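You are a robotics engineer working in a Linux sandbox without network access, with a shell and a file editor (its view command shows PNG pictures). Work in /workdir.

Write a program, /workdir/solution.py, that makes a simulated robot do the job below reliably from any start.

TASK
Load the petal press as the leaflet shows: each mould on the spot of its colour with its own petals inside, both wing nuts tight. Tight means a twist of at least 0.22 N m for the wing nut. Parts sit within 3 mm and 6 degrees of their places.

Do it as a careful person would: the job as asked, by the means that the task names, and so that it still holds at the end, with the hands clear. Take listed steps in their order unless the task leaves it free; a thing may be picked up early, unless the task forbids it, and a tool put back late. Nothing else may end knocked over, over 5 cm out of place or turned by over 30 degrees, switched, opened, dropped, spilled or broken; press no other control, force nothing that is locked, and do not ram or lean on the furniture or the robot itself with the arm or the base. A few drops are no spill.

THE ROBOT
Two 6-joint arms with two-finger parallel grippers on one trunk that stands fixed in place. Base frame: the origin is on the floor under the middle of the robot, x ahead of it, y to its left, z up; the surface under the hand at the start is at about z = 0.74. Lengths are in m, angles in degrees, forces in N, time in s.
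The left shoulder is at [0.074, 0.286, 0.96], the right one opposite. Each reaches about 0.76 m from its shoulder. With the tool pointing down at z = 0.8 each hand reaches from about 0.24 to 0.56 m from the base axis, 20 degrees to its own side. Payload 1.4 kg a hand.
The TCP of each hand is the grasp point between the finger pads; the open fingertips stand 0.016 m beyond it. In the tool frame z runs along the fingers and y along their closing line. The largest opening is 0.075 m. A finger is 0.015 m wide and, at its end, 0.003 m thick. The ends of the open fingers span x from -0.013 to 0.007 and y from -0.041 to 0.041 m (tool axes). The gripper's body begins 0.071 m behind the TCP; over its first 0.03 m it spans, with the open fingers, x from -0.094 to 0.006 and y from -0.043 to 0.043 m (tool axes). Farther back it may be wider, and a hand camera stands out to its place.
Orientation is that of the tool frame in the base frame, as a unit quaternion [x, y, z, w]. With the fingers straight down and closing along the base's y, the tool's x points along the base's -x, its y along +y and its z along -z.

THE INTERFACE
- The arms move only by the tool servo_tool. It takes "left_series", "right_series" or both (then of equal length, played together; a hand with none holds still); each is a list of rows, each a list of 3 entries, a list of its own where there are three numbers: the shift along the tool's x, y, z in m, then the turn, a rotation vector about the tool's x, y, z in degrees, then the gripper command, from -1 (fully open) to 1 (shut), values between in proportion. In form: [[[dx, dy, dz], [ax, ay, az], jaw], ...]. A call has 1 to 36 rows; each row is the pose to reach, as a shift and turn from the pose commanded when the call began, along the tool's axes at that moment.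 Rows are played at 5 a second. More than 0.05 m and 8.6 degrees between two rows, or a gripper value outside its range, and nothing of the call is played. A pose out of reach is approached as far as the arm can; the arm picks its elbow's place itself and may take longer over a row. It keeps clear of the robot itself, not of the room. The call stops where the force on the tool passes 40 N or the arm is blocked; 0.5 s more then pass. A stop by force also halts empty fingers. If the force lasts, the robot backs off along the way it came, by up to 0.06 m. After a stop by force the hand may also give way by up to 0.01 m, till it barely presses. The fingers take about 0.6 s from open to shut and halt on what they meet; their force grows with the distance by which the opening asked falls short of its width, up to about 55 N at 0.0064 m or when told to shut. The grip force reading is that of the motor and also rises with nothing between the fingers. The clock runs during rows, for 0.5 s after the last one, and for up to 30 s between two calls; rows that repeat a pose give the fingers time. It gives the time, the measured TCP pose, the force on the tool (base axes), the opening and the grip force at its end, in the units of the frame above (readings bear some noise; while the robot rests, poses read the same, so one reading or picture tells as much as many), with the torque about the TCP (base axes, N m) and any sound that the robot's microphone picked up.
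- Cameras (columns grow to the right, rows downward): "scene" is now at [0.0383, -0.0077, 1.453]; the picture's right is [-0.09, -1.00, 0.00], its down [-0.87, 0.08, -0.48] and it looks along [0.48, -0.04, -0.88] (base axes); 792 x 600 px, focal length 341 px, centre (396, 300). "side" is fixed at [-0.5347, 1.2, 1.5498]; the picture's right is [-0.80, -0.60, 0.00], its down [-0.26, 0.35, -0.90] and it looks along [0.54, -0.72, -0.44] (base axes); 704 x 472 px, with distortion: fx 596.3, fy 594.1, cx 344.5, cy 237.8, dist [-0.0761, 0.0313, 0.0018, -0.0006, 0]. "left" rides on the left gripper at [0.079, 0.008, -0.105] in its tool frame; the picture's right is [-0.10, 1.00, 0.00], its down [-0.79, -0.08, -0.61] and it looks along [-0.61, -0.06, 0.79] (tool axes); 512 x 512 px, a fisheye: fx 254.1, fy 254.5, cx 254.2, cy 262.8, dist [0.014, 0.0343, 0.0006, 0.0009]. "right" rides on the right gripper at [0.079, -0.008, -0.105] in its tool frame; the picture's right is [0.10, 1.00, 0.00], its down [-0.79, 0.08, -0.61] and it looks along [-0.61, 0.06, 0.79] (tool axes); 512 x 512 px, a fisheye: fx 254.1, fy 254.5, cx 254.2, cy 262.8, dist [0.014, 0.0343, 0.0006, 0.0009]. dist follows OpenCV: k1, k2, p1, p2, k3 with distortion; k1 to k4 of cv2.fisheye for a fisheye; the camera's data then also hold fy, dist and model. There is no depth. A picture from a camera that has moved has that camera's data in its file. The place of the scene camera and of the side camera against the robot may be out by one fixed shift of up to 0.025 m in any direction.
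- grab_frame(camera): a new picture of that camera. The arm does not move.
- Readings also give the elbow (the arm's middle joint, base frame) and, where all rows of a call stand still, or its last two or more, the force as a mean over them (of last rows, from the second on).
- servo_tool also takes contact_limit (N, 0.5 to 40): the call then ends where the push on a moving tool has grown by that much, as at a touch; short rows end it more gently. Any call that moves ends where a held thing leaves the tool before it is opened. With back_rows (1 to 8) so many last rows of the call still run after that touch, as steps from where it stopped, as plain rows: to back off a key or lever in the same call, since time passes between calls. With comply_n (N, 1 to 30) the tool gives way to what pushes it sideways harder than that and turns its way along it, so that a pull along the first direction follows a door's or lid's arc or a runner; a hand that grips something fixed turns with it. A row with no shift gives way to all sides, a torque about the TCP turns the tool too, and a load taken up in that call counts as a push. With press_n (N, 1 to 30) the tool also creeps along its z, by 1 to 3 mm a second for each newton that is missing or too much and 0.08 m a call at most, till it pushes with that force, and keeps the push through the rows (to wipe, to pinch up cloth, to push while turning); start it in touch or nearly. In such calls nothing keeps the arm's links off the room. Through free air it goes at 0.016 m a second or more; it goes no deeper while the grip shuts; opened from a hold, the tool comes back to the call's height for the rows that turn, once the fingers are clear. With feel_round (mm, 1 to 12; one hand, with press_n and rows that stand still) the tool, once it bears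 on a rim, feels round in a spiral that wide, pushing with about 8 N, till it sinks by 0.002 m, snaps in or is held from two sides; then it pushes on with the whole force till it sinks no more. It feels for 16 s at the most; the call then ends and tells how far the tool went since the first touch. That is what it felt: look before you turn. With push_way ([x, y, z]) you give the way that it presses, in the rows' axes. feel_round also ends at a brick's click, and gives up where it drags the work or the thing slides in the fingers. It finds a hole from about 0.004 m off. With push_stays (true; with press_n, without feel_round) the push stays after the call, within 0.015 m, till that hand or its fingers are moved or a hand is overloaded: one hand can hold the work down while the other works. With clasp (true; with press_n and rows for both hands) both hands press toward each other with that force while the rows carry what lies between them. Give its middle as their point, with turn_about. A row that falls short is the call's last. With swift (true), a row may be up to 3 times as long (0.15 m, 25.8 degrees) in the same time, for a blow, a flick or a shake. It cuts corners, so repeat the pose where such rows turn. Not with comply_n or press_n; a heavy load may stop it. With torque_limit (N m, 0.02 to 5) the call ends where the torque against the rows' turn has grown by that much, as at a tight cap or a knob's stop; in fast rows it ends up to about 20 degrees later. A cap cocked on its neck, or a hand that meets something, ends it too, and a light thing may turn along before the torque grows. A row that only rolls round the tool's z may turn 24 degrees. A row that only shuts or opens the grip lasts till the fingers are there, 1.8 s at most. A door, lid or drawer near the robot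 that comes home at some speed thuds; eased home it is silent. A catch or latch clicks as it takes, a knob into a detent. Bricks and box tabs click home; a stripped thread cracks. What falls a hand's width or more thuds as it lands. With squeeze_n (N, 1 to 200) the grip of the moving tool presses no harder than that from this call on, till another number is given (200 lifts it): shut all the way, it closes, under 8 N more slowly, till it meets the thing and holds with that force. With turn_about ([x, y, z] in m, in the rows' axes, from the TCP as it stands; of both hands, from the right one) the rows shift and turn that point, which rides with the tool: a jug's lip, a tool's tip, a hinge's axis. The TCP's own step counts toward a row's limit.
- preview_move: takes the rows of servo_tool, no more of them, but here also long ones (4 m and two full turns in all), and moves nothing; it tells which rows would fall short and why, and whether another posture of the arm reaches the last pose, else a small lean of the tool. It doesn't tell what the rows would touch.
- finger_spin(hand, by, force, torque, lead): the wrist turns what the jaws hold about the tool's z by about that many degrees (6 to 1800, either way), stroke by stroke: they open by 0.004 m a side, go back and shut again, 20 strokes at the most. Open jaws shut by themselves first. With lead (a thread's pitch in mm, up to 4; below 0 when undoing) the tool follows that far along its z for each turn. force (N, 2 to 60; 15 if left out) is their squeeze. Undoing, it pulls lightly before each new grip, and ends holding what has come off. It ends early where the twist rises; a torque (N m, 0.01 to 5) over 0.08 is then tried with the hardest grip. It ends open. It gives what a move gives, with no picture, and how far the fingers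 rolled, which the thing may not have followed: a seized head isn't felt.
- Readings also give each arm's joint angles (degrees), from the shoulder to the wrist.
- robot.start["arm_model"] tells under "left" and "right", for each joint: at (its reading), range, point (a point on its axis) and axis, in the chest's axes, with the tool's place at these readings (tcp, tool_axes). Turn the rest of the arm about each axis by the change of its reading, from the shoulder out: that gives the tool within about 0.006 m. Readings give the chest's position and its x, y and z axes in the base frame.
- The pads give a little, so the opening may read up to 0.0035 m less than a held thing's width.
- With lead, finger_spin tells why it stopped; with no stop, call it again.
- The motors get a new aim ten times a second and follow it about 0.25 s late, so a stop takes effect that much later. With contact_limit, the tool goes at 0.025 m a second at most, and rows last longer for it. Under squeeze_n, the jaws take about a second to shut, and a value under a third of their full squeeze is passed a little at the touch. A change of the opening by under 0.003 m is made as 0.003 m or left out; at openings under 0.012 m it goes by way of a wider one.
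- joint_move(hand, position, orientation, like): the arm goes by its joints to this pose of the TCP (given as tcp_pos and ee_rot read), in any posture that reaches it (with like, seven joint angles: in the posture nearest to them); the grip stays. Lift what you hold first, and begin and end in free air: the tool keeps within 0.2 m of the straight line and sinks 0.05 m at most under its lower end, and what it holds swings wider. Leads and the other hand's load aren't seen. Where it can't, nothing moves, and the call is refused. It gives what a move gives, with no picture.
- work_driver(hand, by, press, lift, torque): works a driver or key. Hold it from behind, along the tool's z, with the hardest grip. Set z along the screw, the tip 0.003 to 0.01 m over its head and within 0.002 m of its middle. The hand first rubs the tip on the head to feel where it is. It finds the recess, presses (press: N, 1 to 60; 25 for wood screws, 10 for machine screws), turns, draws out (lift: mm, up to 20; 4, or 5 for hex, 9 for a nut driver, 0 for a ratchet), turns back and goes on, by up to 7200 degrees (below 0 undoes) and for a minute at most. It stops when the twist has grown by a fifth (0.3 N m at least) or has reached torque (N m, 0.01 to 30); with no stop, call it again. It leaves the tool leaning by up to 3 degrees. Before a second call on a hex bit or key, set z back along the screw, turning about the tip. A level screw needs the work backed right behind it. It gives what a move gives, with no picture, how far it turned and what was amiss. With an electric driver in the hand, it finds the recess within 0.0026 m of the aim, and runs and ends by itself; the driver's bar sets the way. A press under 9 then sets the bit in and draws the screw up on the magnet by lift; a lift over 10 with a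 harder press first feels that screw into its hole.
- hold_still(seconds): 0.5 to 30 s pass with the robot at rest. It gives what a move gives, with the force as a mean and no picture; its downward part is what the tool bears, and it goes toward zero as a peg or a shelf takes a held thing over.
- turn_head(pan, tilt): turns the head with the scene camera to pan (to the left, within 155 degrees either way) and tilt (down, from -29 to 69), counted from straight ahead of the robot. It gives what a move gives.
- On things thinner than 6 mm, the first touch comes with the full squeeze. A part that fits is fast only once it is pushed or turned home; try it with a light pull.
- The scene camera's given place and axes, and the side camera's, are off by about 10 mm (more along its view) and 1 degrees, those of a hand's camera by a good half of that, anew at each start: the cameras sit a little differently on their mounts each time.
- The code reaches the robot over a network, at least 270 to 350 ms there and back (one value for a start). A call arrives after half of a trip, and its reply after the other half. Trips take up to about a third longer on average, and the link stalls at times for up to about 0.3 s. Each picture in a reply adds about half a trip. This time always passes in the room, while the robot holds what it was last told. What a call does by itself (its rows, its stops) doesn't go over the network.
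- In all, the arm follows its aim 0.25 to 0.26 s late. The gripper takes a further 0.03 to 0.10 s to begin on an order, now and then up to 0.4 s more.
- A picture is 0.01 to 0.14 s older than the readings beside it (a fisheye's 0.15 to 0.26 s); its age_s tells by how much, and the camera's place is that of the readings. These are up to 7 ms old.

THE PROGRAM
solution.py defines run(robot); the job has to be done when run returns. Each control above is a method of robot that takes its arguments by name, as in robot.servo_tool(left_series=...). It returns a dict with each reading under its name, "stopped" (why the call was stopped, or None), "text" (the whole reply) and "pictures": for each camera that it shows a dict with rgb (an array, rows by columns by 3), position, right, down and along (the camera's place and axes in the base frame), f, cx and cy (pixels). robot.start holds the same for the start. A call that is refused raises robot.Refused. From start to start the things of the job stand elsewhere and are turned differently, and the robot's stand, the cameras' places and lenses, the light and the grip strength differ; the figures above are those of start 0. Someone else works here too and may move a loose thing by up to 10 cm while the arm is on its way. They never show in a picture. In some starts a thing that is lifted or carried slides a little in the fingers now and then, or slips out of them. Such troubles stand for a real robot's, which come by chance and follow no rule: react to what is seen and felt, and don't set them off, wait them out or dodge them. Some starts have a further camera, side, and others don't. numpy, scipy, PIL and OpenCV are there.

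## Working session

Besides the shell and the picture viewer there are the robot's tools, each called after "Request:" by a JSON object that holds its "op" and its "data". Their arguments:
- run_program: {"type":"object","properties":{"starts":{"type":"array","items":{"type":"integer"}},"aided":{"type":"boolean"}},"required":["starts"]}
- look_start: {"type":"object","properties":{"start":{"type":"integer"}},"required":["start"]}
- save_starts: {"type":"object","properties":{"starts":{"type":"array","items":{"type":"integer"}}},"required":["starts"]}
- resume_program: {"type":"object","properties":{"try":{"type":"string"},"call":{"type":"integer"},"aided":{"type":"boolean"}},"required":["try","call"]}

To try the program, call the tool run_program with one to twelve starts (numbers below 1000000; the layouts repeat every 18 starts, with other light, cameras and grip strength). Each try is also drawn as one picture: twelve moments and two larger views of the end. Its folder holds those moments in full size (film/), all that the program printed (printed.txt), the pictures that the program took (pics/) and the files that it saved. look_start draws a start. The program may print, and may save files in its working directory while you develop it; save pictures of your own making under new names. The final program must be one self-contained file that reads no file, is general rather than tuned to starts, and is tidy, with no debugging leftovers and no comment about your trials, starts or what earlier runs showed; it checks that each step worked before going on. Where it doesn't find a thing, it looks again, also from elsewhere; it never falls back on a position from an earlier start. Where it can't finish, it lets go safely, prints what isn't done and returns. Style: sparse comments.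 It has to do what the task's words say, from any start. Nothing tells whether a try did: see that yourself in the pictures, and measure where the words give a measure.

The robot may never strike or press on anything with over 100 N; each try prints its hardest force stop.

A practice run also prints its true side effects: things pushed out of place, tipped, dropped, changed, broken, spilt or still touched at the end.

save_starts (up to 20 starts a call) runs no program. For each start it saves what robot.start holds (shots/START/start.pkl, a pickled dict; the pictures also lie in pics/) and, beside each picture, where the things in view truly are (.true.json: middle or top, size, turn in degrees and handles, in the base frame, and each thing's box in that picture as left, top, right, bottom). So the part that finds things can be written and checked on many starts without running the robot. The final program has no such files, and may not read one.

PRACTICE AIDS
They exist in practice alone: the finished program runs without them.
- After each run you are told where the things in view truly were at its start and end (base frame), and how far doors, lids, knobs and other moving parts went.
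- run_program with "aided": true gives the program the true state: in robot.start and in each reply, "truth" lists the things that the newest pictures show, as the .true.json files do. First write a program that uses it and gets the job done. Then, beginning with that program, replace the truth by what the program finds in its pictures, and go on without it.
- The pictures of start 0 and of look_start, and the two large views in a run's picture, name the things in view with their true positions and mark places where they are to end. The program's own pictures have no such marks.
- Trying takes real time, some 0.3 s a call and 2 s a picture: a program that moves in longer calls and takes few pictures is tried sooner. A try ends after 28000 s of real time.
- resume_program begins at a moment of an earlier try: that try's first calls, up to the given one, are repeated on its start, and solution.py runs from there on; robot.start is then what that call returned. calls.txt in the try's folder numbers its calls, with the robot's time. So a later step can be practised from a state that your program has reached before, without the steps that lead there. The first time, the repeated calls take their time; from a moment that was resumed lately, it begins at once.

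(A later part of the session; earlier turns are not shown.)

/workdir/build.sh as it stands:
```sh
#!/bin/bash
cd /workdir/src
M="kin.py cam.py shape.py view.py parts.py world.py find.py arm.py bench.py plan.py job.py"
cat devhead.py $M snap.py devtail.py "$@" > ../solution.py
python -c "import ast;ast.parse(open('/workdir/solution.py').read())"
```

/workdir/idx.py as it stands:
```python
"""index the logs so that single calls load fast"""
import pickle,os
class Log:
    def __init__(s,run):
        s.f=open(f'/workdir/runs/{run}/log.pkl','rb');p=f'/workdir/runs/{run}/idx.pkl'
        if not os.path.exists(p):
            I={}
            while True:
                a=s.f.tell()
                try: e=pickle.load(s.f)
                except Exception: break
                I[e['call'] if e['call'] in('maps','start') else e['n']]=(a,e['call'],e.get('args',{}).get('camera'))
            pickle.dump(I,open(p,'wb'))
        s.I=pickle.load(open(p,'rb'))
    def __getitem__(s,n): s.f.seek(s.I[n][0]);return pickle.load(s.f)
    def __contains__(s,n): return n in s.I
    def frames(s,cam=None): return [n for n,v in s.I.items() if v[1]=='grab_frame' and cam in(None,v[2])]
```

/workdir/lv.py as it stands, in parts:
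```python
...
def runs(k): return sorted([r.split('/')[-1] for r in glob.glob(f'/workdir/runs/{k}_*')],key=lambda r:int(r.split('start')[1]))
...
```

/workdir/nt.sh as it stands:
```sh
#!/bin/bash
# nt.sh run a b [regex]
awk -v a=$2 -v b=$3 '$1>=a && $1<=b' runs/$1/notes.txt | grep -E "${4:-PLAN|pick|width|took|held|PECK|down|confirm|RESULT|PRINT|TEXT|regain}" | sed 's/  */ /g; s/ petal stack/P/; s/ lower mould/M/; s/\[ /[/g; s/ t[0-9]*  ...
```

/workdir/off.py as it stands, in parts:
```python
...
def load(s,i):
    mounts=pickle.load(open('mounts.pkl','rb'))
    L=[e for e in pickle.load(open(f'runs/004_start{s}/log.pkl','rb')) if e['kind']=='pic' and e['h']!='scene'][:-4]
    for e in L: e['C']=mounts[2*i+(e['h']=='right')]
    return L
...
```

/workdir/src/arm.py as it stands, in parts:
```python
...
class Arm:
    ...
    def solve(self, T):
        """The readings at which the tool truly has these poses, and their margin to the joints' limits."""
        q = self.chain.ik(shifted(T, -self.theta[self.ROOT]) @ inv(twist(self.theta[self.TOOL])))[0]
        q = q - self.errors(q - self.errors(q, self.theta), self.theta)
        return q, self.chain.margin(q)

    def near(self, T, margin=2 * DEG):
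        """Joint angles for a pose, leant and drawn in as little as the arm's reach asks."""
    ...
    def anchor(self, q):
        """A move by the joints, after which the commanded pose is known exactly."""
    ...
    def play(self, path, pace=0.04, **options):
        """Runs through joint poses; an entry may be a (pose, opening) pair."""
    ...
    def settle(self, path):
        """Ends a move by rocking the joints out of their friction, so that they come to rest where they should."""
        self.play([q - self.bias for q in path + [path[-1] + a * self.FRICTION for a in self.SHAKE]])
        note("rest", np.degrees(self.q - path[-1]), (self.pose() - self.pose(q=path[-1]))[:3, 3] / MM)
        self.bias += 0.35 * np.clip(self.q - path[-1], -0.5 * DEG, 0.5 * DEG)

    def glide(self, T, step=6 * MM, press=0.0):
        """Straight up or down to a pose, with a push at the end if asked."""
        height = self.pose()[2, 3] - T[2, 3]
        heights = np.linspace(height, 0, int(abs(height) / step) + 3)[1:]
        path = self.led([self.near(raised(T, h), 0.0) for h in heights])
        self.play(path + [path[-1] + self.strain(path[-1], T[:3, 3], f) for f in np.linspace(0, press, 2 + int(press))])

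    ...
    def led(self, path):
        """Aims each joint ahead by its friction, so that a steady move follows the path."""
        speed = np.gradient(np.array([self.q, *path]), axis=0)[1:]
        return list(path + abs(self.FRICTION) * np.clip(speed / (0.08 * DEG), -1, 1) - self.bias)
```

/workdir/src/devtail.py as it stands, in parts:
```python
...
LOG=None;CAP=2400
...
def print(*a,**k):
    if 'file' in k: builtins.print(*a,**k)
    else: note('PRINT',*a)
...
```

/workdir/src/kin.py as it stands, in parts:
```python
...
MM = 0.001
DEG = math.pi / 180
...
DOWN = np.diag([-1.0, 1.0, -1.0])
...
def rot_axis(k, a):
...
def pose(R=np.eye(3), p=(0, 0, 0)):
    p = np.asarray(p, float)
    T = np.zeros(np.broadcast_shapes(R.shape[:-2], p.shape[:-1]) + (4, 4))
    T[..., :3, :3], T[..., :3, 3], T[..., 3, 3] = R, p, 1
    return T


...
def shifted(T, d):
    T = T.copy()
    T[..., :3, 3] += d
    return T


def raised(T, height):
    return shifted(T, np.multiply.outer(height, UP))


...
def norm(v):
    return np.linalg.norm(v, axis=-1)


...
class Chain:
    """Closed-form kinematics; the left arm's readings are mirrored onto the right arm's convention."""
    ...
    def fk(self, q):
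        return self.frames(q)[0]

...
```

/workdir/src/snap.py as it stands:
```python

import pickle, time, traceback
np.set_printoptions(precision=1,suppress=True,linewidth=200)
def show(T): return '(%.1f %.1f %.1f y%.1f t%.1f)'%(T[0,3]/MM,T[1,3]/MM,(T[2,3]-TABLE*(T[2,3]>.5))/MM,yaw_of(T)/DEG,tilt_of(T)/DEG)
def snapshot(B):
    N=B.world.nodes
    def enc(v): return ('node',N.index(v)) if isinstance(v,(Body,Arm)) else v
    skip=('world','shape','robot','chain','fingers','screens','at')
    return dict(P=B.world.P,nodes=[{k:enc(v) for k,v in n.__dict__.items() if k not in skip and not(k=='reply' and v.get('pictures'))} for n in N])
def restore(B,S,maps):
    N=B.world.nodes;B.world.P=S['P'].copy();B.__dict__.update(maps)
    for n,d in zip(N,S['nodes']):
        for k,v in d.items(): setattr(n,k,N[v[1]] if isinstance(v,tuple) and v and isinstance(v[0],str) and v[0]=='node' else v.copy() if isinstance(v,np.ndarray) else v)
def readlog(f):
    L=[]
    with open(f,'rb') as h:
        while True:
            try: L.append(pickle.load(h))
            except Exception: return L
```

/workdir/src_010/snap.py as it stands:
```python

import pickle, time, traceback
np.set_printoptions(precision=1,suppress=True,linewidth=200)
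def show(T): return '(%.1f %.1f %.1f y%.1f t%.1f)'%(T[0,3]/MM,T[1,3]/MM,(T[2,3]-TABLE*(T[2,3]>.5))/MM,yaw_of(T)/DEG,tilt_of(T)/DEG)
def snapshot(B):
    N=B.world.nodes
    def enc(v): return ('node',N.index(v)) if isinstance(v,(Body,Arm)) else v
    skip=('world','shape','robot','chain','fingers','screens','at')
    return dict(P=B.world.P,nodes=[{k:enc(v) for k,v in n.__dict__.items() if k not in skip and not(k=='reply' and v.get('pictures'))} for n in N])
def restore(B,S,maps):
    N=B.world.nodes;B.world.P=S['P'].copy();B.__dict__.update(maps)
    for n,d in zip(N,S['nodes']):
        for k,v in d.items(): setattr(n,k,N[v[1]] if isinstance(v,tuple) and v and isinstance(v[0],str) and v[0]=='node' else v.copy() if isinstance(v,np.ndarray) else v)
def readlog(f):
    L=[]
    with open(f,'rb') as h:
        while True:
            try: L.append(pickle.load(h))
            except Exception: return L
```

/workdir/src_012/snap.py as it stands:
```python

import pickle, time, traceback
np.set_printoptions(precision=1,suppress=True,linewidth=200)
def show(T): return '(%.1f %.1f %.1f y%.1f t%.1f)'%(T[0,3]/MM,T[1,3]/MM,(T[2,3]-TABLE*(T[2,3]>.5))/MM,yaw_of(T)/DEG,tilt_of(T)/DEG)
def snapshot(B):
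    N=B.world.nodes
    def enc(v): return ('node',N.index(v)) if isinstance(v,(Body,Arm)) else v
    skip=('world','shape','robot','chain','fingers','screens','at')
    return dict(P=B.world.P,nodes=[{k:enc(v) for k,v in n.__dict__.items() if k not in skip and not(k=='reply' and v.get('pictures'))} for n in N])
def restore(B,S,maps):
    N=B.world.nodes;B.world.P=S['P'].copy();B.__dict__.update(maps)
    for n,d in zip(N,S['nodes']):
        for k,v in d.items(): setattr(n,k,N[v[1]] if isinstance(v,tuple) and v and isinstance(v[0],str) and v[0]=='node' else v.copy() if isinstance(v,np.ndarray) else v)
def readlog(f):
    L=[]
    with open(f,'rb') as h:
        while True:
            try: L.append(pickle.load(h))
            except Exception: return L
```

```bash
cd /workdir && ./nt.sh 013_start6 135 165 'PLAN|pick|width|PRINT|seek' 170;./nt.sh 013_start17 50 80 'PLAN|pick|width|PRINT|seek' 170; ./nt.sh 013_start16 36 70 'PLAN|pick|width|PRINT|seek|took' 170; grep -h "^[0-9]* t[0-9]* rubbed" runs/013_*/notes.txt | cut -d' ' -f4- | tr '\n' ' '
```

```text
136 PLAN tealM right 8 54.0 1.6 True (438.3 41.8 -0.0 y149.6 t0.0) (492.6 -176.6 16.0 y-90.3 t0.2)
143 pick tealM off [1.6 -2.5 4.4] [0.8 0.3 -0.2] support 0.92
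146 pick tealM off [0.9 -1.6 1.8] [0.1 0.1 -0. ] support 0.91
149 pick tealM off [-1.2 1.7 -3.2] [-0.4 -0.1 0.1] support 0.88
152 pick tealM off [-1. 1.1 -3.2] [-0.3 -0.1 0.1] support 0.88
153 PRINT the fingers do not get round tealM
155 PLAN tealM right 0 54.0 1.7 True (438.0 42.1 -0.0 y149.6 t0.0) (492.4 -176.6 16.0 y-90.3 t0.2)
162 pick tealM off [-0.4 0.6 2.9] [-0.3 -0.2 -0. ] support 0.91
165 pick tealM off [-0.4 0.5 1.9] [-0.1 -0.2 -0.1] support 0.88
52 PLAN yellowM right 15 54.0 2.7 True (392.9 131.0 -0.0 y-165.7 t0.0) (396.6 -255.7 16.1 y-91.0 t0.1)
58 pick yellowM off [1.5 -1.2 2.5] [0.3 0.2 0.1] support 0.94
61 pick yellowM off [-3.8 1.6 -4.9] [-0.5 -0.7 0.1] support 0.83
64 pick yellowM off [-2.7 1.1 -4.5] [-0.2 -0.3 0.1] support 0.86
67 pick yellowM off [6.6 -2.7 6.4] [0.7 1.1 -0.3] support 0.95
68 PRINT the fingers do not get round yellowM
70 PLAN yellowM right 15 54.0 4.8 True (392.5 130.9 -0.0 y-165.9 t0.0) (396.2 -255.3 16.1 y-91.0 t0.1)
76 pick yellowM off [0.1 0.7 -0.2] [-0.3 -0.1 -0.1] support 0.91
77 width 53.1 54.0 37.4
39 PLAN tealM left 0 54.0 7.3 False (511.8 271.2 -0.0 y152.2 t0.0) (420.0 120.0 0.0 y-120.0 t0.0)
42 seek tealM 0.31 (577.0 295.1 0.0 y151.4 t0.0)
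42 PRINT tealM is not as it was
44 seek tealM 0.48 (576.5 295.0 0.0 y151.2 t0.0)
46 seek tealM 0.9 (576.9 294.6 0.0 y152.3 t0.0)
46 PLAN yellowM left 0 54.0 7.3 False (427.2 236.3 -0.0 y152.3 t0.0) (420.0 120.0 0.0 y-150.0 t0.0)
52 pick yellowM off [0.2 0.3 2. ] [0. 0.2 0.1] support 0.94
55 pick yellowM off [1.1 -0.1 0.8] [0. 0.2 -0.1] support 0.96
56 width 53.0 54.0 35.9
57 took yellowM [0.4 0.2 23.6] 0.93
58 PRINT the left arm stopped in row 7 (left hand): the held thing left the tool; the commanded pose is now the measured one
62 PLAN yellowM left 0 44.0 7.4 False (425.4 235.2 6.8 y151.0 t2.3) (420.0 120.0 0.0 y-150.0 t0.0)
68 pick yellowM off [-0.1 -0.4 1.5] [0.1 -0.1 -0.1] support 0.92
[2.7 1.3 3.2] [2.1 0.9 1.2] [ 2.8 -0.2  1. ] [2.5 0.3 2.4] [2.7 2.6 3.7] [2.9 0.6 2.7] [3.4 0.8 3.1] [1.6 1.1 2.6] [2.9 1.3 3.1] [3.2 3.3 3.1] [3.5 2.6 3.3] [ 1.1 -0.7 -0.4] [1.3 1.5 3.2] [ 2.9 -0.6  0.1] [1.4 1.1 2.1] [1.8 1.5 3.3] [1.1 0.5 0.1] [ 2.8 -0.1  0.9] [ 3.2 -1.5  2.6] [ 1.7 -0.3  1.3] [4.8 0.1 2.3] [-0.9 -0.4  1.1] [0.8 0.6 0.6] [ 2.8 -0.1  1.4] [ 2.8 -1.1  4.1] [ 2.2 -1.   1.3] [ 3.8 -1.4  2.4] [3.5 2.6 0.2] [ 2.2 -0.5 -0.2] [0.7 0.4 0.2] [-0.3 -0.3  2.3] [2.9 0.5 0.9] [ 2.   2.1 -0.1] [ 3.4 -0.2  0.6] [-0.4  2.7 -0.2] [ 2.   1.1 -0.7] [ 2.   0.1 -0.5] [ 1.2  1.3 -1.1] [ 1.5  0.4 -0.3] [ 0.8  0.7 -0.3] [ 0.1 -0.9  0.4] [ 3.   0.4 -0.9] [ 0.5 -1.4  1.7] [ 2.1 -1.1  0.4] [ 2.6 -1.4  0.7] [2.3 0.7 2.2] [ 2.5 -0.4  0.4] [3.8 0.9 2.3] [2.4 1.  1.2] [0.3 2.6 2. ] [ 0.1  1.2 -1. ] [ 1.3  1.  -0.5] [ 0.1  0.7 -0.2] [ 1.9  0.6 -0.3] [ 1.7  1.5 -0.3] [ 0.  -0.7  0.1] [ 2.4  0.5 -0.1] [ 1.9  0.6 -0.2] 
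```

```bash
cd /workdir && cat jl.py; python jl.py 013_start17 54 68; python jl.py 013_start6 140 153; ls *.py | tr '\n' ' '
```

```text
"""jl.py run a b : joint lags per call"""
from lv import *
L,R,B,maps=opening(sys.argv[1])
np.set_printoptions(precision=1,suppress=True,linewidth=200)
for n in range(int(sys.argv[2]),int(sys.argv[3])+1):
    e=L[n]
    if e['call'] not in('servo_tool','joint_move'): continue
    nm=e['args'].get('hand') or ('left' if 'left_series' in e['args'] else 'right');a=B.arms[nm=='right'];state(L,B,maps,n+1);r=e['reply']
    print(n,e['call'][:5],nm,len(e['args'].get(nm+'_series',[])),'q',np.degrees(a.q),'lag',np.degrees(a.goal+a.bias-a.q),'bias',np.degrees(a.bias),'F',r[nm+'_wrist_force'],'w',round(a.width*1000,1),'p',(a.pose()[:3,3]-[0,0,TABLE])*1000,r['stopped'] or '')
54 servo right 24 q [53.9 68.8 37.2 56.8 11.9 37.6] lag [-0.  -0.1 -0.6  0.3 -0.1 -0.1] bias [-0.   0.3  0.4 -0.3 -0.1 -0.1] F [6.4, 11.3, -0.6] w 74.9 p [389.1 128.7  54.2] 
56 servo right 12 q [53.6 72.8 30.2 60.5 11.9 37.5] lag [-0.1  0.  -0.2  0.  -0.1 -0. ] bias [-0.   0.3  0.5 -0.3  0.  -0.1] F [-2.7, -5.1, -0.9] w 74.9 p [391.3 129.6  48.6] 
57 servo right 12 q [53.6 73.6 33.7 55.7 11.6 37.5] lag [-0.1  0.6  1.1 -0.9  0.1 -0.1] bias [-0.   0.3  0.5 -0.3  0.  -0.1] F [2.0, 2.0, 1.3] w 74.9 p [392.4 132.   26.3] 
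59 servo right 5 q [53.6 73.  32.4 57.3 11.6 37.5] lag [-0.  -0.3 -0.1  0.2  0.   0. ] bias [-0.   0.3  0.5 -0.3  0.  -0.1] F [-1.3, -2.5, -1.0] w 74.9 p [393.  132.9  38.7] 
60 servo right 9 q [53.6 74.3 34.2 55.6 11.7 37.7] lag [-0.1  0.2  0.7 -0.9  0.  -0.1] bias [-0.   0.3  0.5 -0.3  0.  -0.1] F [2.9, 5.2, 0.0] w 74.9 p [390.2 128.6  19.2] 
62 servo right 5 q [53.6 73.6 33.  57.3 11.7 37.7] lag [ 0.  -0.3 -0.   0.  -0.   0. ] bias [-0.   0.3  0.5 -0.3  0.  -0.1] F [-2.6, -3.9, -1.4] w 74.9 p [390.6 128.   30.6] 
63 servo right 5 q [53.6 73.7 35.3 54.7 11.7 37.7] lag [-0.   0.6 -0.5 -0.2  0.1 -0. ] bias [-0.   0.3  0.5 -0.3  0.  -0.1] F [-4.0, -5.8, 0.0] w 74.9 p [390.1 128.   19.3] 
65 servo right 5 q [53.6 72.9 35.  55.7 11.7 37.7] lag [ 0.  -0.2 -1.   0.7  0.   0. ] bias [-0.   0.3  0.5 -0.3  0.  -0.1] F [-0.8, -0.9, -1.7] w 74.9 p [390.9 128.4  27.9] 
66 servo right 4 q [53.6 72.9 34.2 55.  11.9 37.8] lag [-0.   1.   0.2 -0.2 -0.  -0. ] bias [-0.   0.3  0.5 -0.3  0.  -0.1] F [-4.9, -7.5, 0.8] w 74.9 p [395.2 133.5  32.3] 
68 servo right 5 q [53.5 72.4 32.2 56.8 12.  37.8] lag [ 0.  -0.3  0.5 -0.  -0.1  0. ] bias [-0.   0.3  0.5 -0.3  0.  -0.1] F [-4.3, -5.4, -0.8] w 74.9 p [397.7 135.3  45.3] 
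141 servo right 12 q [40.3 63.1 49.  61.3  5.8 73.2] lag [-0.   0.3  0.  -0.4  0.  -0.1] bias [-0.  -0.   0.4 -0.2 -0.1 -0. ] F [-1.6, -1.9, -0.6] w 75.0 p [435.4  42.5  53. ] 
142 servo right 13 q [40.3 64.7 51.7 56.1  5.7 73.2] lag [-0.   1.3  0.3 -0.2  0.1 -0.1] bias [-0.  -0.   0.4 -0.2 -0.1 -0. ] F [-0.8, -0.8, 2.3] w 75.0 p [438.2  44.9  27.8] 
144 servo right 5 q [40.3 64.4 50.  57.8  5.7 73.2] lag [ 0.  -0.8  0.7 -0.1  0.   0. ] bias [-0.  -0.   0.4 -0.2 -0.1 -0. ] F [-3.1, -2.4, -0.7] w 75.0 p [440.5  46.1  38.9] 
145 servo right 9 q [40.3 65.7 50.4 57.   5.7 73.1] lag [-0.   0.7  1.3 -0.9  0.  -0. ] bias [-0.  -0.   0.4 -0.2 -0.1 -0. ] F [0.2, -0.2, 2.6] w 75.0 p [437.6  44.5  26. ] 
147 servo right 5 q [40.3 65.3 48.4 59.1  5.7 73.1] lag [-0.  -0.8  1.  -0.4 -0.  -0. ] bias [-0.  -0.   0.4 -0.2 -0.1 -0. ] F [-4.3, -4.7, -0.5] w 75.0 p [440.2  46.   38.2] 
148 servo right 9 q [40.4 65.6 51.7 56.4  5.7 73.1] lag [-0.1  0.7  0.3 -0.4 -0.1 -0. ] bias [-0.  -0.   0.4 -0.2 -0.1 -0. ] F [-6.1, -6.1, 1.3] w 75.0 p [434.2  42.1  20.8] 
150 servo right 5 q [40.4 65.4 51.  57.8  5.7 73.1] lag [ 0.1 -1.  -0.3  0.2  0.  -0. ] bias [-0.  -0.   0.4 -0.2 -0.1 -0. ] F [-2.1, -1.3, -2.2] w 75.0 p [434.4  40.5  25.9] 
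151 servo right 4 q [40.4 65.7 51.5 56.4  5.7 73.1] lag [-0.   0.5  0.5 -0.4 -0.1 -0. ] bias [-0.  -0.   0.4 -0.2 -0.1 -0. ] F [2.2, 1.9, 0.9] w 75.0 p [435.7  42.3  21.4] 
153 servo right 5 q [40.4 65.3 50.  58.3  5.7 73.1] lag [ 0.  -0.8  0.5 -0.3  0.   0. ] bias [-0.  -0.   0.4 -0.2 -0.1 -0. ] F [-1.5, -1.9, -2.2] w 75.0 p [436.5  42.8  30.4] 
an1.py an10.py an11.py an12.py an13.py an14.py an15.py an16.py an17.py an18.py an19.py an2.py an20.py an21.py an22.py an23.py an24.py an25.py an26.py an27.py an28.py an29.py an3.py an30.py an31.py an32.py an33.py an34.py an35.py an36.py an37.py an38.py an39.py an4.py an40.py an41.py an42.py an43.py an44.py an5.py an6.py an7.py an8.py an9.py dev.py ed.py idx.py jl.py lay.py lv.py mock.py mont.py off.py rp.py sm.py solution.py sumstarts.py t1.py t2.py t3.py t4.py 
```

```bash
cd /workdir && cat src/probe3.py src/probe4.py | cut -c1-220; ls runs | tr '\n' ' '; grep -l -i "shake\|dither" an*.py
```

```text
import time, pickle, os
LOG=[]
def run(robot):
    r=robot.start
    ch={'left':Chain(1),'right':Chain(-1)}
    cmd={}
    rng=np.random.default_rng(int(r['left_tcp_pos'][0]*1e4))
    def play(h,qs,tag):
        rows=[]
        for q in qs:
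            x=untwist(inv(cmd[h])@ch[h].fk(q));rows.append([x[:3].tolist(),np.degrees(x[3:]).tolist(),-1])
        r=robot.servo_tool(**{h+'_series':rows})
        cmd[h]=ch[h].fk(qs[-1])
        LOG.append(dict(kind='move',h=h,q=qs[-1],r=r,n=len(rows),tag=tag))
    for h in ch:
        T=ch[h].fk(np.radians([75*ch[h].side,-5,110,75,0,0]))
        if h=='right': T=pose(rot_axis(2,0.3)@rot_axis(1,-0.15)@DOWN,(0.40,-0.1,0.88))
        r=robot.joint_move(hand=h,position=T[:3,3].tolist(),orientation=Rotation.from_matrix(T[:3,:3]).as_quat().tolist())
        cmd[h]=T
    q0=ch[h].ik(T)[0]
    f=np.radians([0.22,0.7,-0.55,0.65,0.55,0.42])
    for a in list(np.arange(0.1,2.05,0.1))+list(np.arange(1.9,-1.05,-0.1)):
        play(h,[q0+a*DEG*np.sign(f)],'ramp')
    for k in range(10):
        for tag in 'ABCDEF':
            q=q0+rng.uniform(-1,1,6)*DEG
            if tag=='A': s=[a*(-1)**i for i,a in enumerate(np.linspace(2,0,8))]
            if tag=='B': s=[a*(-1)**i for i,a in enumerate(np.linspace(2.2,0.8,16))]+[0]
            if tag=='C': s=[a*(-1)**(i//2) for i,a in enumerate(np.linspace(1.6,0.7,16))]+[0]
            if tag=='D': s=[a*(-1)**i for i,a in enumerate(np.linspace(3,1,10))]+[0]
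            if tag=='E': s=[-3,-3,-1,1,0]
            if tag=='F': s=[-3,-3,-1,-0.3,0.2,0.6,0.85,1,1,0]
            play(h,[q+a*f for a in s],tag)
    pickle.dump(LOG,open('log.pkl','wb'))
import time, pickle, os
LOG=[]
def run(robot):
    np.set_printoptions(precision=4,suppress=True)
    r=robot.start
    ch={'left':Chain(1),'right':Chain(-1)}
    cmd={};last=[r]
    def jm(h,T):
        r=robot.joint_move(hand=h,position=T[:3,3].tolist(),orientation=Rotation.from_matrix(T[:3,:3]).as_quat().tolist())
        cmd[h]=T;last[0]=r
    def grab(c):
        r=robot.grab_frame(camera=c)
        LOG.append(dict(kind='pic',h=c,pic=dict(r['pictures'][c]),r=last[0],truth=r.get('truth')))
        print([(t['centre'],t['yaw']) for t in r['truth'] if 'base' in t['name']])
    def lin(d,n,jaw,hs=('left','right'),**k):
        a={}
        for h in hs:
            v=cmd[h][:3,:3].T@np.array(d);a[h+'_series']=[[(v*(i+1)/n).tolist(),[0,0,0],jaw] for i in range(n)]
            cmd[h]=shifted(cmd[h],d)
        r=robot.servo_tool(**a,**k);last[0]=r
        print(r['stopped'],[(r[h+'_tcp_pos'],r[h+'_wrist_force'],r[h+'_width']) for h in hs])
        return r
    jm('right',pose(DOWN,(0.38,-0.18,0.98)));lin((0,0,0),2,1,['right'])
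    H=rot_axis(0,-90*DEG)@DOWN
    jm('left',pose(H,(0.31,-0.02,0.93)))
    jm('right',pose(rot_axis(1,-0.2)@DOWN,(0.40,-0.05,0.985)));grab('right')
    lin((0,0,0),2,1,['left']);grab('right')
    jm('left',pose(H@rot_axis(2,90*DEG),(0.31,-0.02,0.915)));grab('right')
    lin((0,0,0),2,-1,['left']);grab('right');grab('side')
    jm('right',pose(DOWN,(0.38,-0.18,0.98)))
    jm('left',pose(DOWN,(0.404,0.123,0.87)))
    jm('right',pose(DOWN,(0.408,-0.127,0.87)))
    lin((0,0,0),2,-1)
    lin((0,0,-0.08),8,-1);grab('left');grab('right')
    lin((0,0,0),4,1,squeeze_n=20)
    for k in range(4): lin((-0.015,0,0),5,1)
    grab('scene')
    lin((0,0,0),3,-1)
    lin((0,0,0.08),4,-1)
    jm('right',pose(DOWN,(0.30,-0.40,0.80)))
    r=lin((0,0,-0.06),15,1,['right'],contact_limit=4);print(r['text'])
    grab('right')
    lin((0,0,0),3,1,['right'])
    lin((0,0,0.02),3,1,['right'])
    pickle.dump(LOG,open('log.pkl','wb'))
002_start7 003_start7 004_start0 004_start1 004_start13 004_start3 004_start6 004_start9 005_start2 005_start7 006_start8 007_start0 007_start9 008_start0 008_start13 008_start3 008_start4 008_start5 008_start6 009_start0 009_start10 009_start12 009_start14 009_start15 009_start16 009_start17 009_start3 009_start5 009_start6 009_start8 009_start9 010_start1 010_start11 010_start19 010_start2 010_start7 011_start0 011_start10 011_start3 011_start5 011_start8 011_start9 012_start1 012_start12 012_start13 012_start2 012_start4 012_start7 013_start1 013_start11 013_start13 013_start14 013_start15 013_start16 013_start17 013_start2 013_start4 013_start6 
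```

```bash
cd /workdir && cat > src/x4.py <<'E'
def main(job):
    s=int(os.getcwd().split('start')[-1]);g=np.random.default_rng(s);B=job.bench;OUT=[]
    for arm in B.arms: arm.parked=arm.anchor(arm.rest)
    arm=B.arms[s%2];arm.play([arm.ready]);F=arm.FRICTION
    alt=lambda a:[v*(-1)**i for i,v in enumerate(a)]
    while LOG.t<330:
        T=pose(rot_axis(2,g.uniform(-1.5,1.5))@rot_axis(1,-g.uniform(0,.4))@DOWN,(g.uniform(.3,.45),g.uniform(-.25,.4)*arm.chain.side,.875))
        if min(arm.solve(raised(T,h))[1] for h in(0,.012))<6*DEG: continue
        arm.settle([arm.near(raised(T,.03))])
        for v in g.permutation(7):
            T=shifted(T,g.normal(0,1,3)*MM*(1,1,0))
            arm.settle([arm.near(raised(T,.012),0.)]);q0=arm.q
            P=lambda n:[arm.near(raised(T,h),0.)-arm.bias for h in np.linspace(.012,0,n+1)[1:]]
            def dith(n,a): p=P(n);p+=[p[-1]]*(len(a)+1-n);arm.play([q+k*F for q,k in zip(p,alt(a)+[0])])
            if v==0: arm.glide(T,2.5*MM)
            if v==1: dith(5,[1.5]*5+[1.5,1.4,1.3,1.2,1.1])
            if v==2: dith(5,[2]*5+[2,1.75,1.5,1.25,1])
            if v==3: dith(5,[1]*10)
            if v==4: p=[q+arm.bias for q in P(5)];arm.play(arm.led(p)+[p[-1]-arm.bias+k*F for k in alt(np.linspace(2,1,6))+[0]])
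            if v==5: dith(5,list(np.linspace(3,1,10)))
            if v==6: p=[q+arm.bias for q in P(2)];arm.play(arm.led(p)+[p[-1]-arm.bias]*2)
            OUT.append((v,q0,arm.q,arm.near(T,0.),arm.near(raised(T,.012),0.),arm.bias.copy(),arm.chain.side))
        pickle.dump(OUT,open('out.pkl','wb'))
E
./build.sh x4.py
```

```text
(no output)
```

Request:
{"op": "run_program", "data": {"starts": [2,7,14,13], "aided": true}}

```text
start 2: the program ran to its end; ended at 333 s after 108 calls; force stops 0; side effects: none; picture: runs/014_start2/film.png
truly, at the start (base frame, m): petal press base middle [0.561, -0.074, 0.782], turned -92.0 degrees; white lower mould middle [0.524, 0.377, 0.753], turned 151.0 degrees; cosmos petal stack middle [0.525, -0.351, 0.759], turned -75.0 degrees; white mould lid middle [0.418, 0.161, 0.747], turned -28.0 degrees; blue lower mould middle [0.565, 0.127, 0.753], turned -100.0 degrees; rose petal stack middle [0.554, -0.451, 0.759], turned -75.0 degrees; blue mould lid middle [0.408, 0.389, 0.747], turned -107.0 degrees; teal lower mould middle [0.667, 0.235, 0.753], turned 55.0 degrees; poppy petal stack middle [0.513, -0.301, 0.759], turned -75.0 degrees; teal mould lid middle [0.655, 0.367, 0.747], turned -28.0 degrees; yellow lower mould middle [0.565, 0.235, 0.753], turned -144.0 degrees; lily petal stack middle [0.539, -0.402, 0.759], turned -75.0 degrees; yellow mould lid middle [0.467, 0.243, 0.747], turned -69.0 degrees; clamp bar middle [0.465, -0.031, 0.747], turned -98.0 degrees; stop sleeve middle [0.389, -0.098, 0.757], turned 127.0 degrees; thick washer middle [0.481, -0.219, 0.743], turned -59.0 degrees
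truly, at the end (base frame, m): petal press base middle [0.561, -0.074, 0.782], turned -92.0 degrees; white lower mould middle [0.524, 0.377, 0.753], turned 151.0 degrees; cosmos petal stack middle [0.525, -0.351, 0.759], turned -75.0 degrees; white mould lid middle [0.418, 0.161, 0.747], turned -28.0 degrees; blue lower mould middle [0.565, 0.127, 0.753], turned -100.0 degrees; rose petal stack middle [0.554, -0.451, 0.759], turned -75.0 degrees; blue mould lid middle [0.408, 0.389, 0.747], turned -107.0 degrees; teal lower mould middle [0.667, 0.235, 0.753], turned 55.0 degrees; poppy petal stack middle [0.513, -0.301, 0.759], turned -75.0 degrees; teal mould lid middle [0.655, 0.367, 0.747], turned -28.0 degrees; yellow lower mould middle [0.565, 0.235, 0.753], turned -144.0 degrees; lily petal stack middle [0.539, -0.402, 0.759], turned -75.0 degrees; yellow mould lid middle [0.467, 0.243, 0.747], turned -69.0 degrees; clamp bar middle [0.465, -0.031, 0.747], turned -98.0 degrees; stop sleeve middle [0.389, -0.098, 0.757], turned 127.0 degrees; thick washer middle [0.481, -0.219, 0.743], turned -59.0 degrees
real 243 cpu 2 calls 108

start 7: the program ran to its end; ended at 335 s after 108 calls; force stops 0; side effects: none; picture: runs/014_start7/film.png
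truly, at the start (base frame, m): petal press base middle [0.508, -0.094, 0.782], turned -88.0 degrees; white lower mould middle [0.69, 0.231, 0.753], turned -164.0 degrees; cosmos petal stack middle [0.537, -0.353, 0.759], turned -86.0 degrees; white mould lid middle [0.603, 0.352, 0.747], turned 159.0 degrees; blue lower mould middle [0.566, 0.115, 0.753], turned -132.0 degrees; rose petal stack middle [0.547, -0.456, 0.759], turned -86.0 degrees; blue mould lid middle [0.497, 0.338, 0.747], turned 49.0 degrees; teal lower mould middle [0.395, 0.324, 0.753], turned -176.0 degrees; poppy petal stack middle [0.535, -0.301, 0.759], turned -86.0 degrees; teal mould lid middle [0.415, 0.121, 0.747], turned -49.0 degrees; yellow lower mould middle [0.696, 0.129, 0.753], turned -174.0 degrees; lily petal stack middle [0.542, -0.404, 0.759], turned -86.0 degrees; yellow mould lid middle [0.481, 0.254, 0.747], turned 147.0 degrees; clamp bar middle [0.408, -0.113, 0.747], turned 94.0 degrees; stop sleeve middle [0.39, -0.405, 0.757], turned 0.0 degrees; thick washer middle [0.466, -0.49, 0.743], turned -72.0 degrees
truly, at the end (base frame, m): petal press base middle [0.508, -0.094, 0.782], turned -88.0 degrees; white lower mould middle [0.69, 0.231, 0.753], turned -164.0 degrees; cosmos petal stack middle [0.537, -0.353, 0.759], turned -86.0 degrees; white mould lid middle [0.603, 0.352, 0.747], turned 159.0 degrees; blue lower mould middle [0.566, 0.115, 0.753], turned -132.0 degrees; rose petal stack middle [0.547, -0.456, 0.759], turned -86.0 degrees; blue mould lid middle [0.497, 0.338, 0.747], turned 49.0 degrees; teal lower mould middle [0.395, 0.324, 0.753], turned -176.0 degrees; poppy petal stack middle [0.535, -0.301, 0.759], turned -86.0 degrees; teal mould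 lid middle [0.415, 0.121, 0.747], turned -49.0 degrees; yellow lower mould middle [0.696, 0.129, 0.753], turned -174.0 degrees; lily petal stack middle [0.542, -0.404, 0.759], turned -86.0 degrees; yellow mould lid middle [0.481, 0.254, 0.747], turned 147.0 degrees; clamp bar middle [0.408, -0.113, 0.747], turned 94.0 degrees; stop sleeve middle [0.39, -0.405, 0.757], turned 0.0 degrees; thick washer middle [0.466, -0.49, 0.743], turned -72.0 degrees
real 248 cpu 3 calls 108

start 14: the program ran to its end; ended at 345 s after 108 calls; force stops 0; side effects: none; picture: runs/014_start14/film.png
truly, at the start (base frame, m): petal press base middle [0.507, -0.006, 0.782], turned -89.0 degrees; white lower mould middle [0.344, 0.453, 0.753], turned -21.0 degrees; cosmos petal stack middle [0.497, -0.285, 0.759], turned -99.0 degrees; white mould lid middle [0.337, 0.249, 0.747], turned 89.0 degrees; blue lower mould middle [0.419, 0.184, 0.753], turned 93.0 degrees; rose petal stack middle [0.483, -0.388, 0.759], turned -99.0 degrees; blue mould lid middle [0.477, 0.403, 0.747], turned -155.0 degrees; teal lower mould middle [0.609, 0.317, 0.753], turned -102.0 degrees; poppy petal stack middle [0.507, -0.234, 0.759], turned -99.0 degrees; teal mould lid middle [0.619, 0.404, 0.747], turned -159.0 degrees; yellow lower mould middle [0.475, 0.303, 0.753], turned 48.0 degrees; lily petal stack middle [0.49, -0.337, 0.759], turned -99.0 degrees; yellow mould lid middle [0.363, 0.358, 0.747], turned -173.0 degrees; clamp bar middle [0.409, -0.044, 0.747], turned 91.0 degrees; stop sleeve middle [0.659, -0.434, 0.757], turned 127.0 degrees; thick washer middle [0.349, -0.132, 0.743], turned 74.0 degrees
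truly, at the end (base frame, m): petal press base middle [0.507, -0.006, 0.782], turned -89.0 degrees; white lower mould middle [0.344, 0.453, 0.753], turned -21.0 degrees; cosmos petal stack middle [0.497, -0.285, 0.759], turned -99.0 degrees; white mould lid middle [0.337, 0.249, 0.747], turned 89.0 degrees; blue lower mould middle [0.419, 0.184, 0.753], turned 93.0 degrees; rose petal stack middle [0.483, -0.388, 0.759], turned -99.0 degrees; blue mould lid middle [0.477, 0.403, 0.747], turned -155.0 degrees; teal lower mould middle [0.609, 0.317, 0.753], turned -102.0 degrees; poppy petal stack middle [0.507, -0.234, 0.759], turned -99.0 degrees; teal mould lid middle [0.619, 0.404, 0.747], turned -159.0 degrees; yellow lower mould middle [0.475, 0.303, 0.753], turned 48.0 degrees; lily petal stack middle [0.49, -0.337, 0.759], turned -99.0 degrees; yellow mould lid middle [0.363, 0.358, 0.747], turned -173.0 degrees; clamp bar middle [0.409, -0.044, 0.747], turned 91.0 degrees; stop sleeve middle [0.659, -0.434, 0.757], turned 127.0 degrees; thick washer middle [0.349, -0.132, 0.743], turned 74.0 degrees
real 257 cpu 2 calls 108

start 13: the program ran to its end; ended at 342 s after 108 calls; force stops 0; side effects: none; picture: runs/014_start13/film.png
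truly, at the start (base frame, m): petal press base middle [0.496, 0.042, 0.782], turned -94.0 degrees; white lower mould middle [0.51, 0.45, 0.753], turned 93.0 degrees; cosmos petal stack middle [0.486, -0.213, 0.759], turned -89.0 degrees; white mould lid middle [0.365, 0.258, 0.747], turned -98.0 degrees; blue lower mould middle [0.513, 0.246, 0.753], turned 13.0 degrees; rose petal stack middle [0.489, -0.317, 0.759], turned -89.0 degrees; blue mould lid middle [0.373, 0.494, 0.747], turned -113.0 degrees; teal lower mould middle [0.595, 0.339, 0.753], turned 180.0 degrees; poppy petal stack middle [0.486, -0.161, 0.759], turned -89.0 degrees; teal mould lid middle [0.349, 0.393, 0.747], turned 89.0 degrees; yellow lower mould middle [0.49, 0.334, 0.753], turned -15.0 degrees; lily petal stack middle [0.487, -0.265, 0.759], turned -89.0 degrees; yellow mould lid middle [0.607, 0.459, 0.747], turned 35.0 degrees; clamp bar middle [0.403, 0.053, 0.747], turned 89.0 degrees; stop sleeve middle [0.418, -0.116, 0.757], turned 179.0 degrees; thick washer middle [0.359, -0.22, 0.743], turned -74.0 degrees
truly, at the end (base frame, m): petal press base middle [0.496, 0.042, 0.782], turned -94.0 degrees; white lower mould middle [0.51, 0.45, 0.753], turned 93.0 degrees; cosmos petal stack middle [0.486, -0.213, 0.759], turned -89.0 degrees; white mould lid middle [0.365, 0.258, 0.747], turned -98.0 degrees; blue lower mould middle [0.513, 0.246, 0.753], turned 13.0 degrees; rose petal stack middle [0.489, -0.317, 0.759], turned -89.0 degrees; blue mould lid middle [0.373, 0.494, 0.747], turned -113.0 degrees; teal lower mould middle [0.595, 0.339, 0.753], turned 180.0 degrees; poppy petal stack middle [0.486, -0.161, 0.759], turned -89.0 degrees; teal mould lid middle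 [0.349, 0.393, 0.747], turned 89.0 degrees; yellow lower mould middle [0.49, 0.334, 0.753], turned -15.0 degrees; lily petal stack middle [0.487, -0.265, 0.759], turned -89.0 degrees; yellow mould lid middle [0.607, 0.459, 0.747], turned 35.0 degrees; clamp bar middle [0.403, 0.053, 0.747], turned 89.0 degrees; stop sleeve middle [0.418, -0.116, 0.757], turned 179.0 degrees; thick washer middle [0.359, -0.22, 0.743], turned -74.0 degrees
real 248 cpu 2 calls 108
```

```bash
cd /workdir && cat > an45.py <<'E'
from lv import *
np.set_printoptions(precision=2,suppress=True,linewidth=200)
D=[o for r in runs(sys.argv[1]) for o in pickle.load(open(f'runs/{r}/out.pkl','rb'))]
def stats(tag,rows):
    e=np.degrees([q-t for q,t,s in rows]);p=np.array([(Chain(s).fk(q)-Chain(s).fk(t))[:3,3] for q,t,s in rows])/MM
    print(tag,len(e),'mean',e.mean(0),'rms',np.sqrt((e**2).mean(0)),'xy %.2f max %.1f z %.2f+-%.2f'%(np.sqrt((p[:,:2]**2).sum(1).mean()),norm(p[:,:2]).max(),p[:,2].mean(),p[:,2].std()))
stats('hover',[(o[1],o[4],o[6]) for o in D])
for v in sorted({o[0] for o in D}): stats(v,[(o[2],o[3],o[6]) for o in D if o[0]==v])
E
python an45.py 014
```

```text
hover 196 mean [0.   0.01 0.   0.   0.   0.  ] rms [0.09 0.18 0.29 0.22 0.1  0.12] xy 0.93 max 2.3 z -0.11+-1.21
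0 28 mean [ 0.04 -0.05  0.08 -0.06  0.01  0.02] rms [0.1  0.23 0.38 0.27 0.09 0.08] xy 1.00 max 2.0 z 0.02+-1.90
1 28 mean [-0.01 -0.14 -0.04 -0.06  0.01 -0.  ] rms [0.08 0.21 0.24 0.23 0.12 0.13] xy 1.23 max 2.6 z 0.93+-1.43
2 28 mean [-0.02 -0.   -0.07 -0.02 -0.01 -0.01] rms [0.09 0.15 0.24 0.2  0.12 0.12] xy 1.01 max 2.4 z 0.32+-1.09
3 28 mean [ 0.01 -0.27 -0.09 -0.03 -0.01 -0.  ] rms [0.09 0.35 0.29 0.2  0.12 0.1 ] xy 1.51 max 2.7 z 1.94+-1.69
4 28 mean [-0.03  0.09 -0.09  0.07 -0.03  0.02] rms [0.07 0.17 0.36 0.24 0.09 0.12] xy 0.95 max 2.5 z -0.16+-1.35
5 28 mean [-0.03 -0.08 -0.05  0.   -0.   -0.  ] rms [0.08 0.15 0.29 0.21 0.11 0.11] xy 0.97 max 1.9 z 0.73+-0.89
6 28 mean [ 0.02 -0.17 -0.23  0.18 -0.01 -0.01] rms [0.09 0.34 0.41 0.31 0.08 0.09] xy 1.30 max 3.0 z 1.96+-2.18
```

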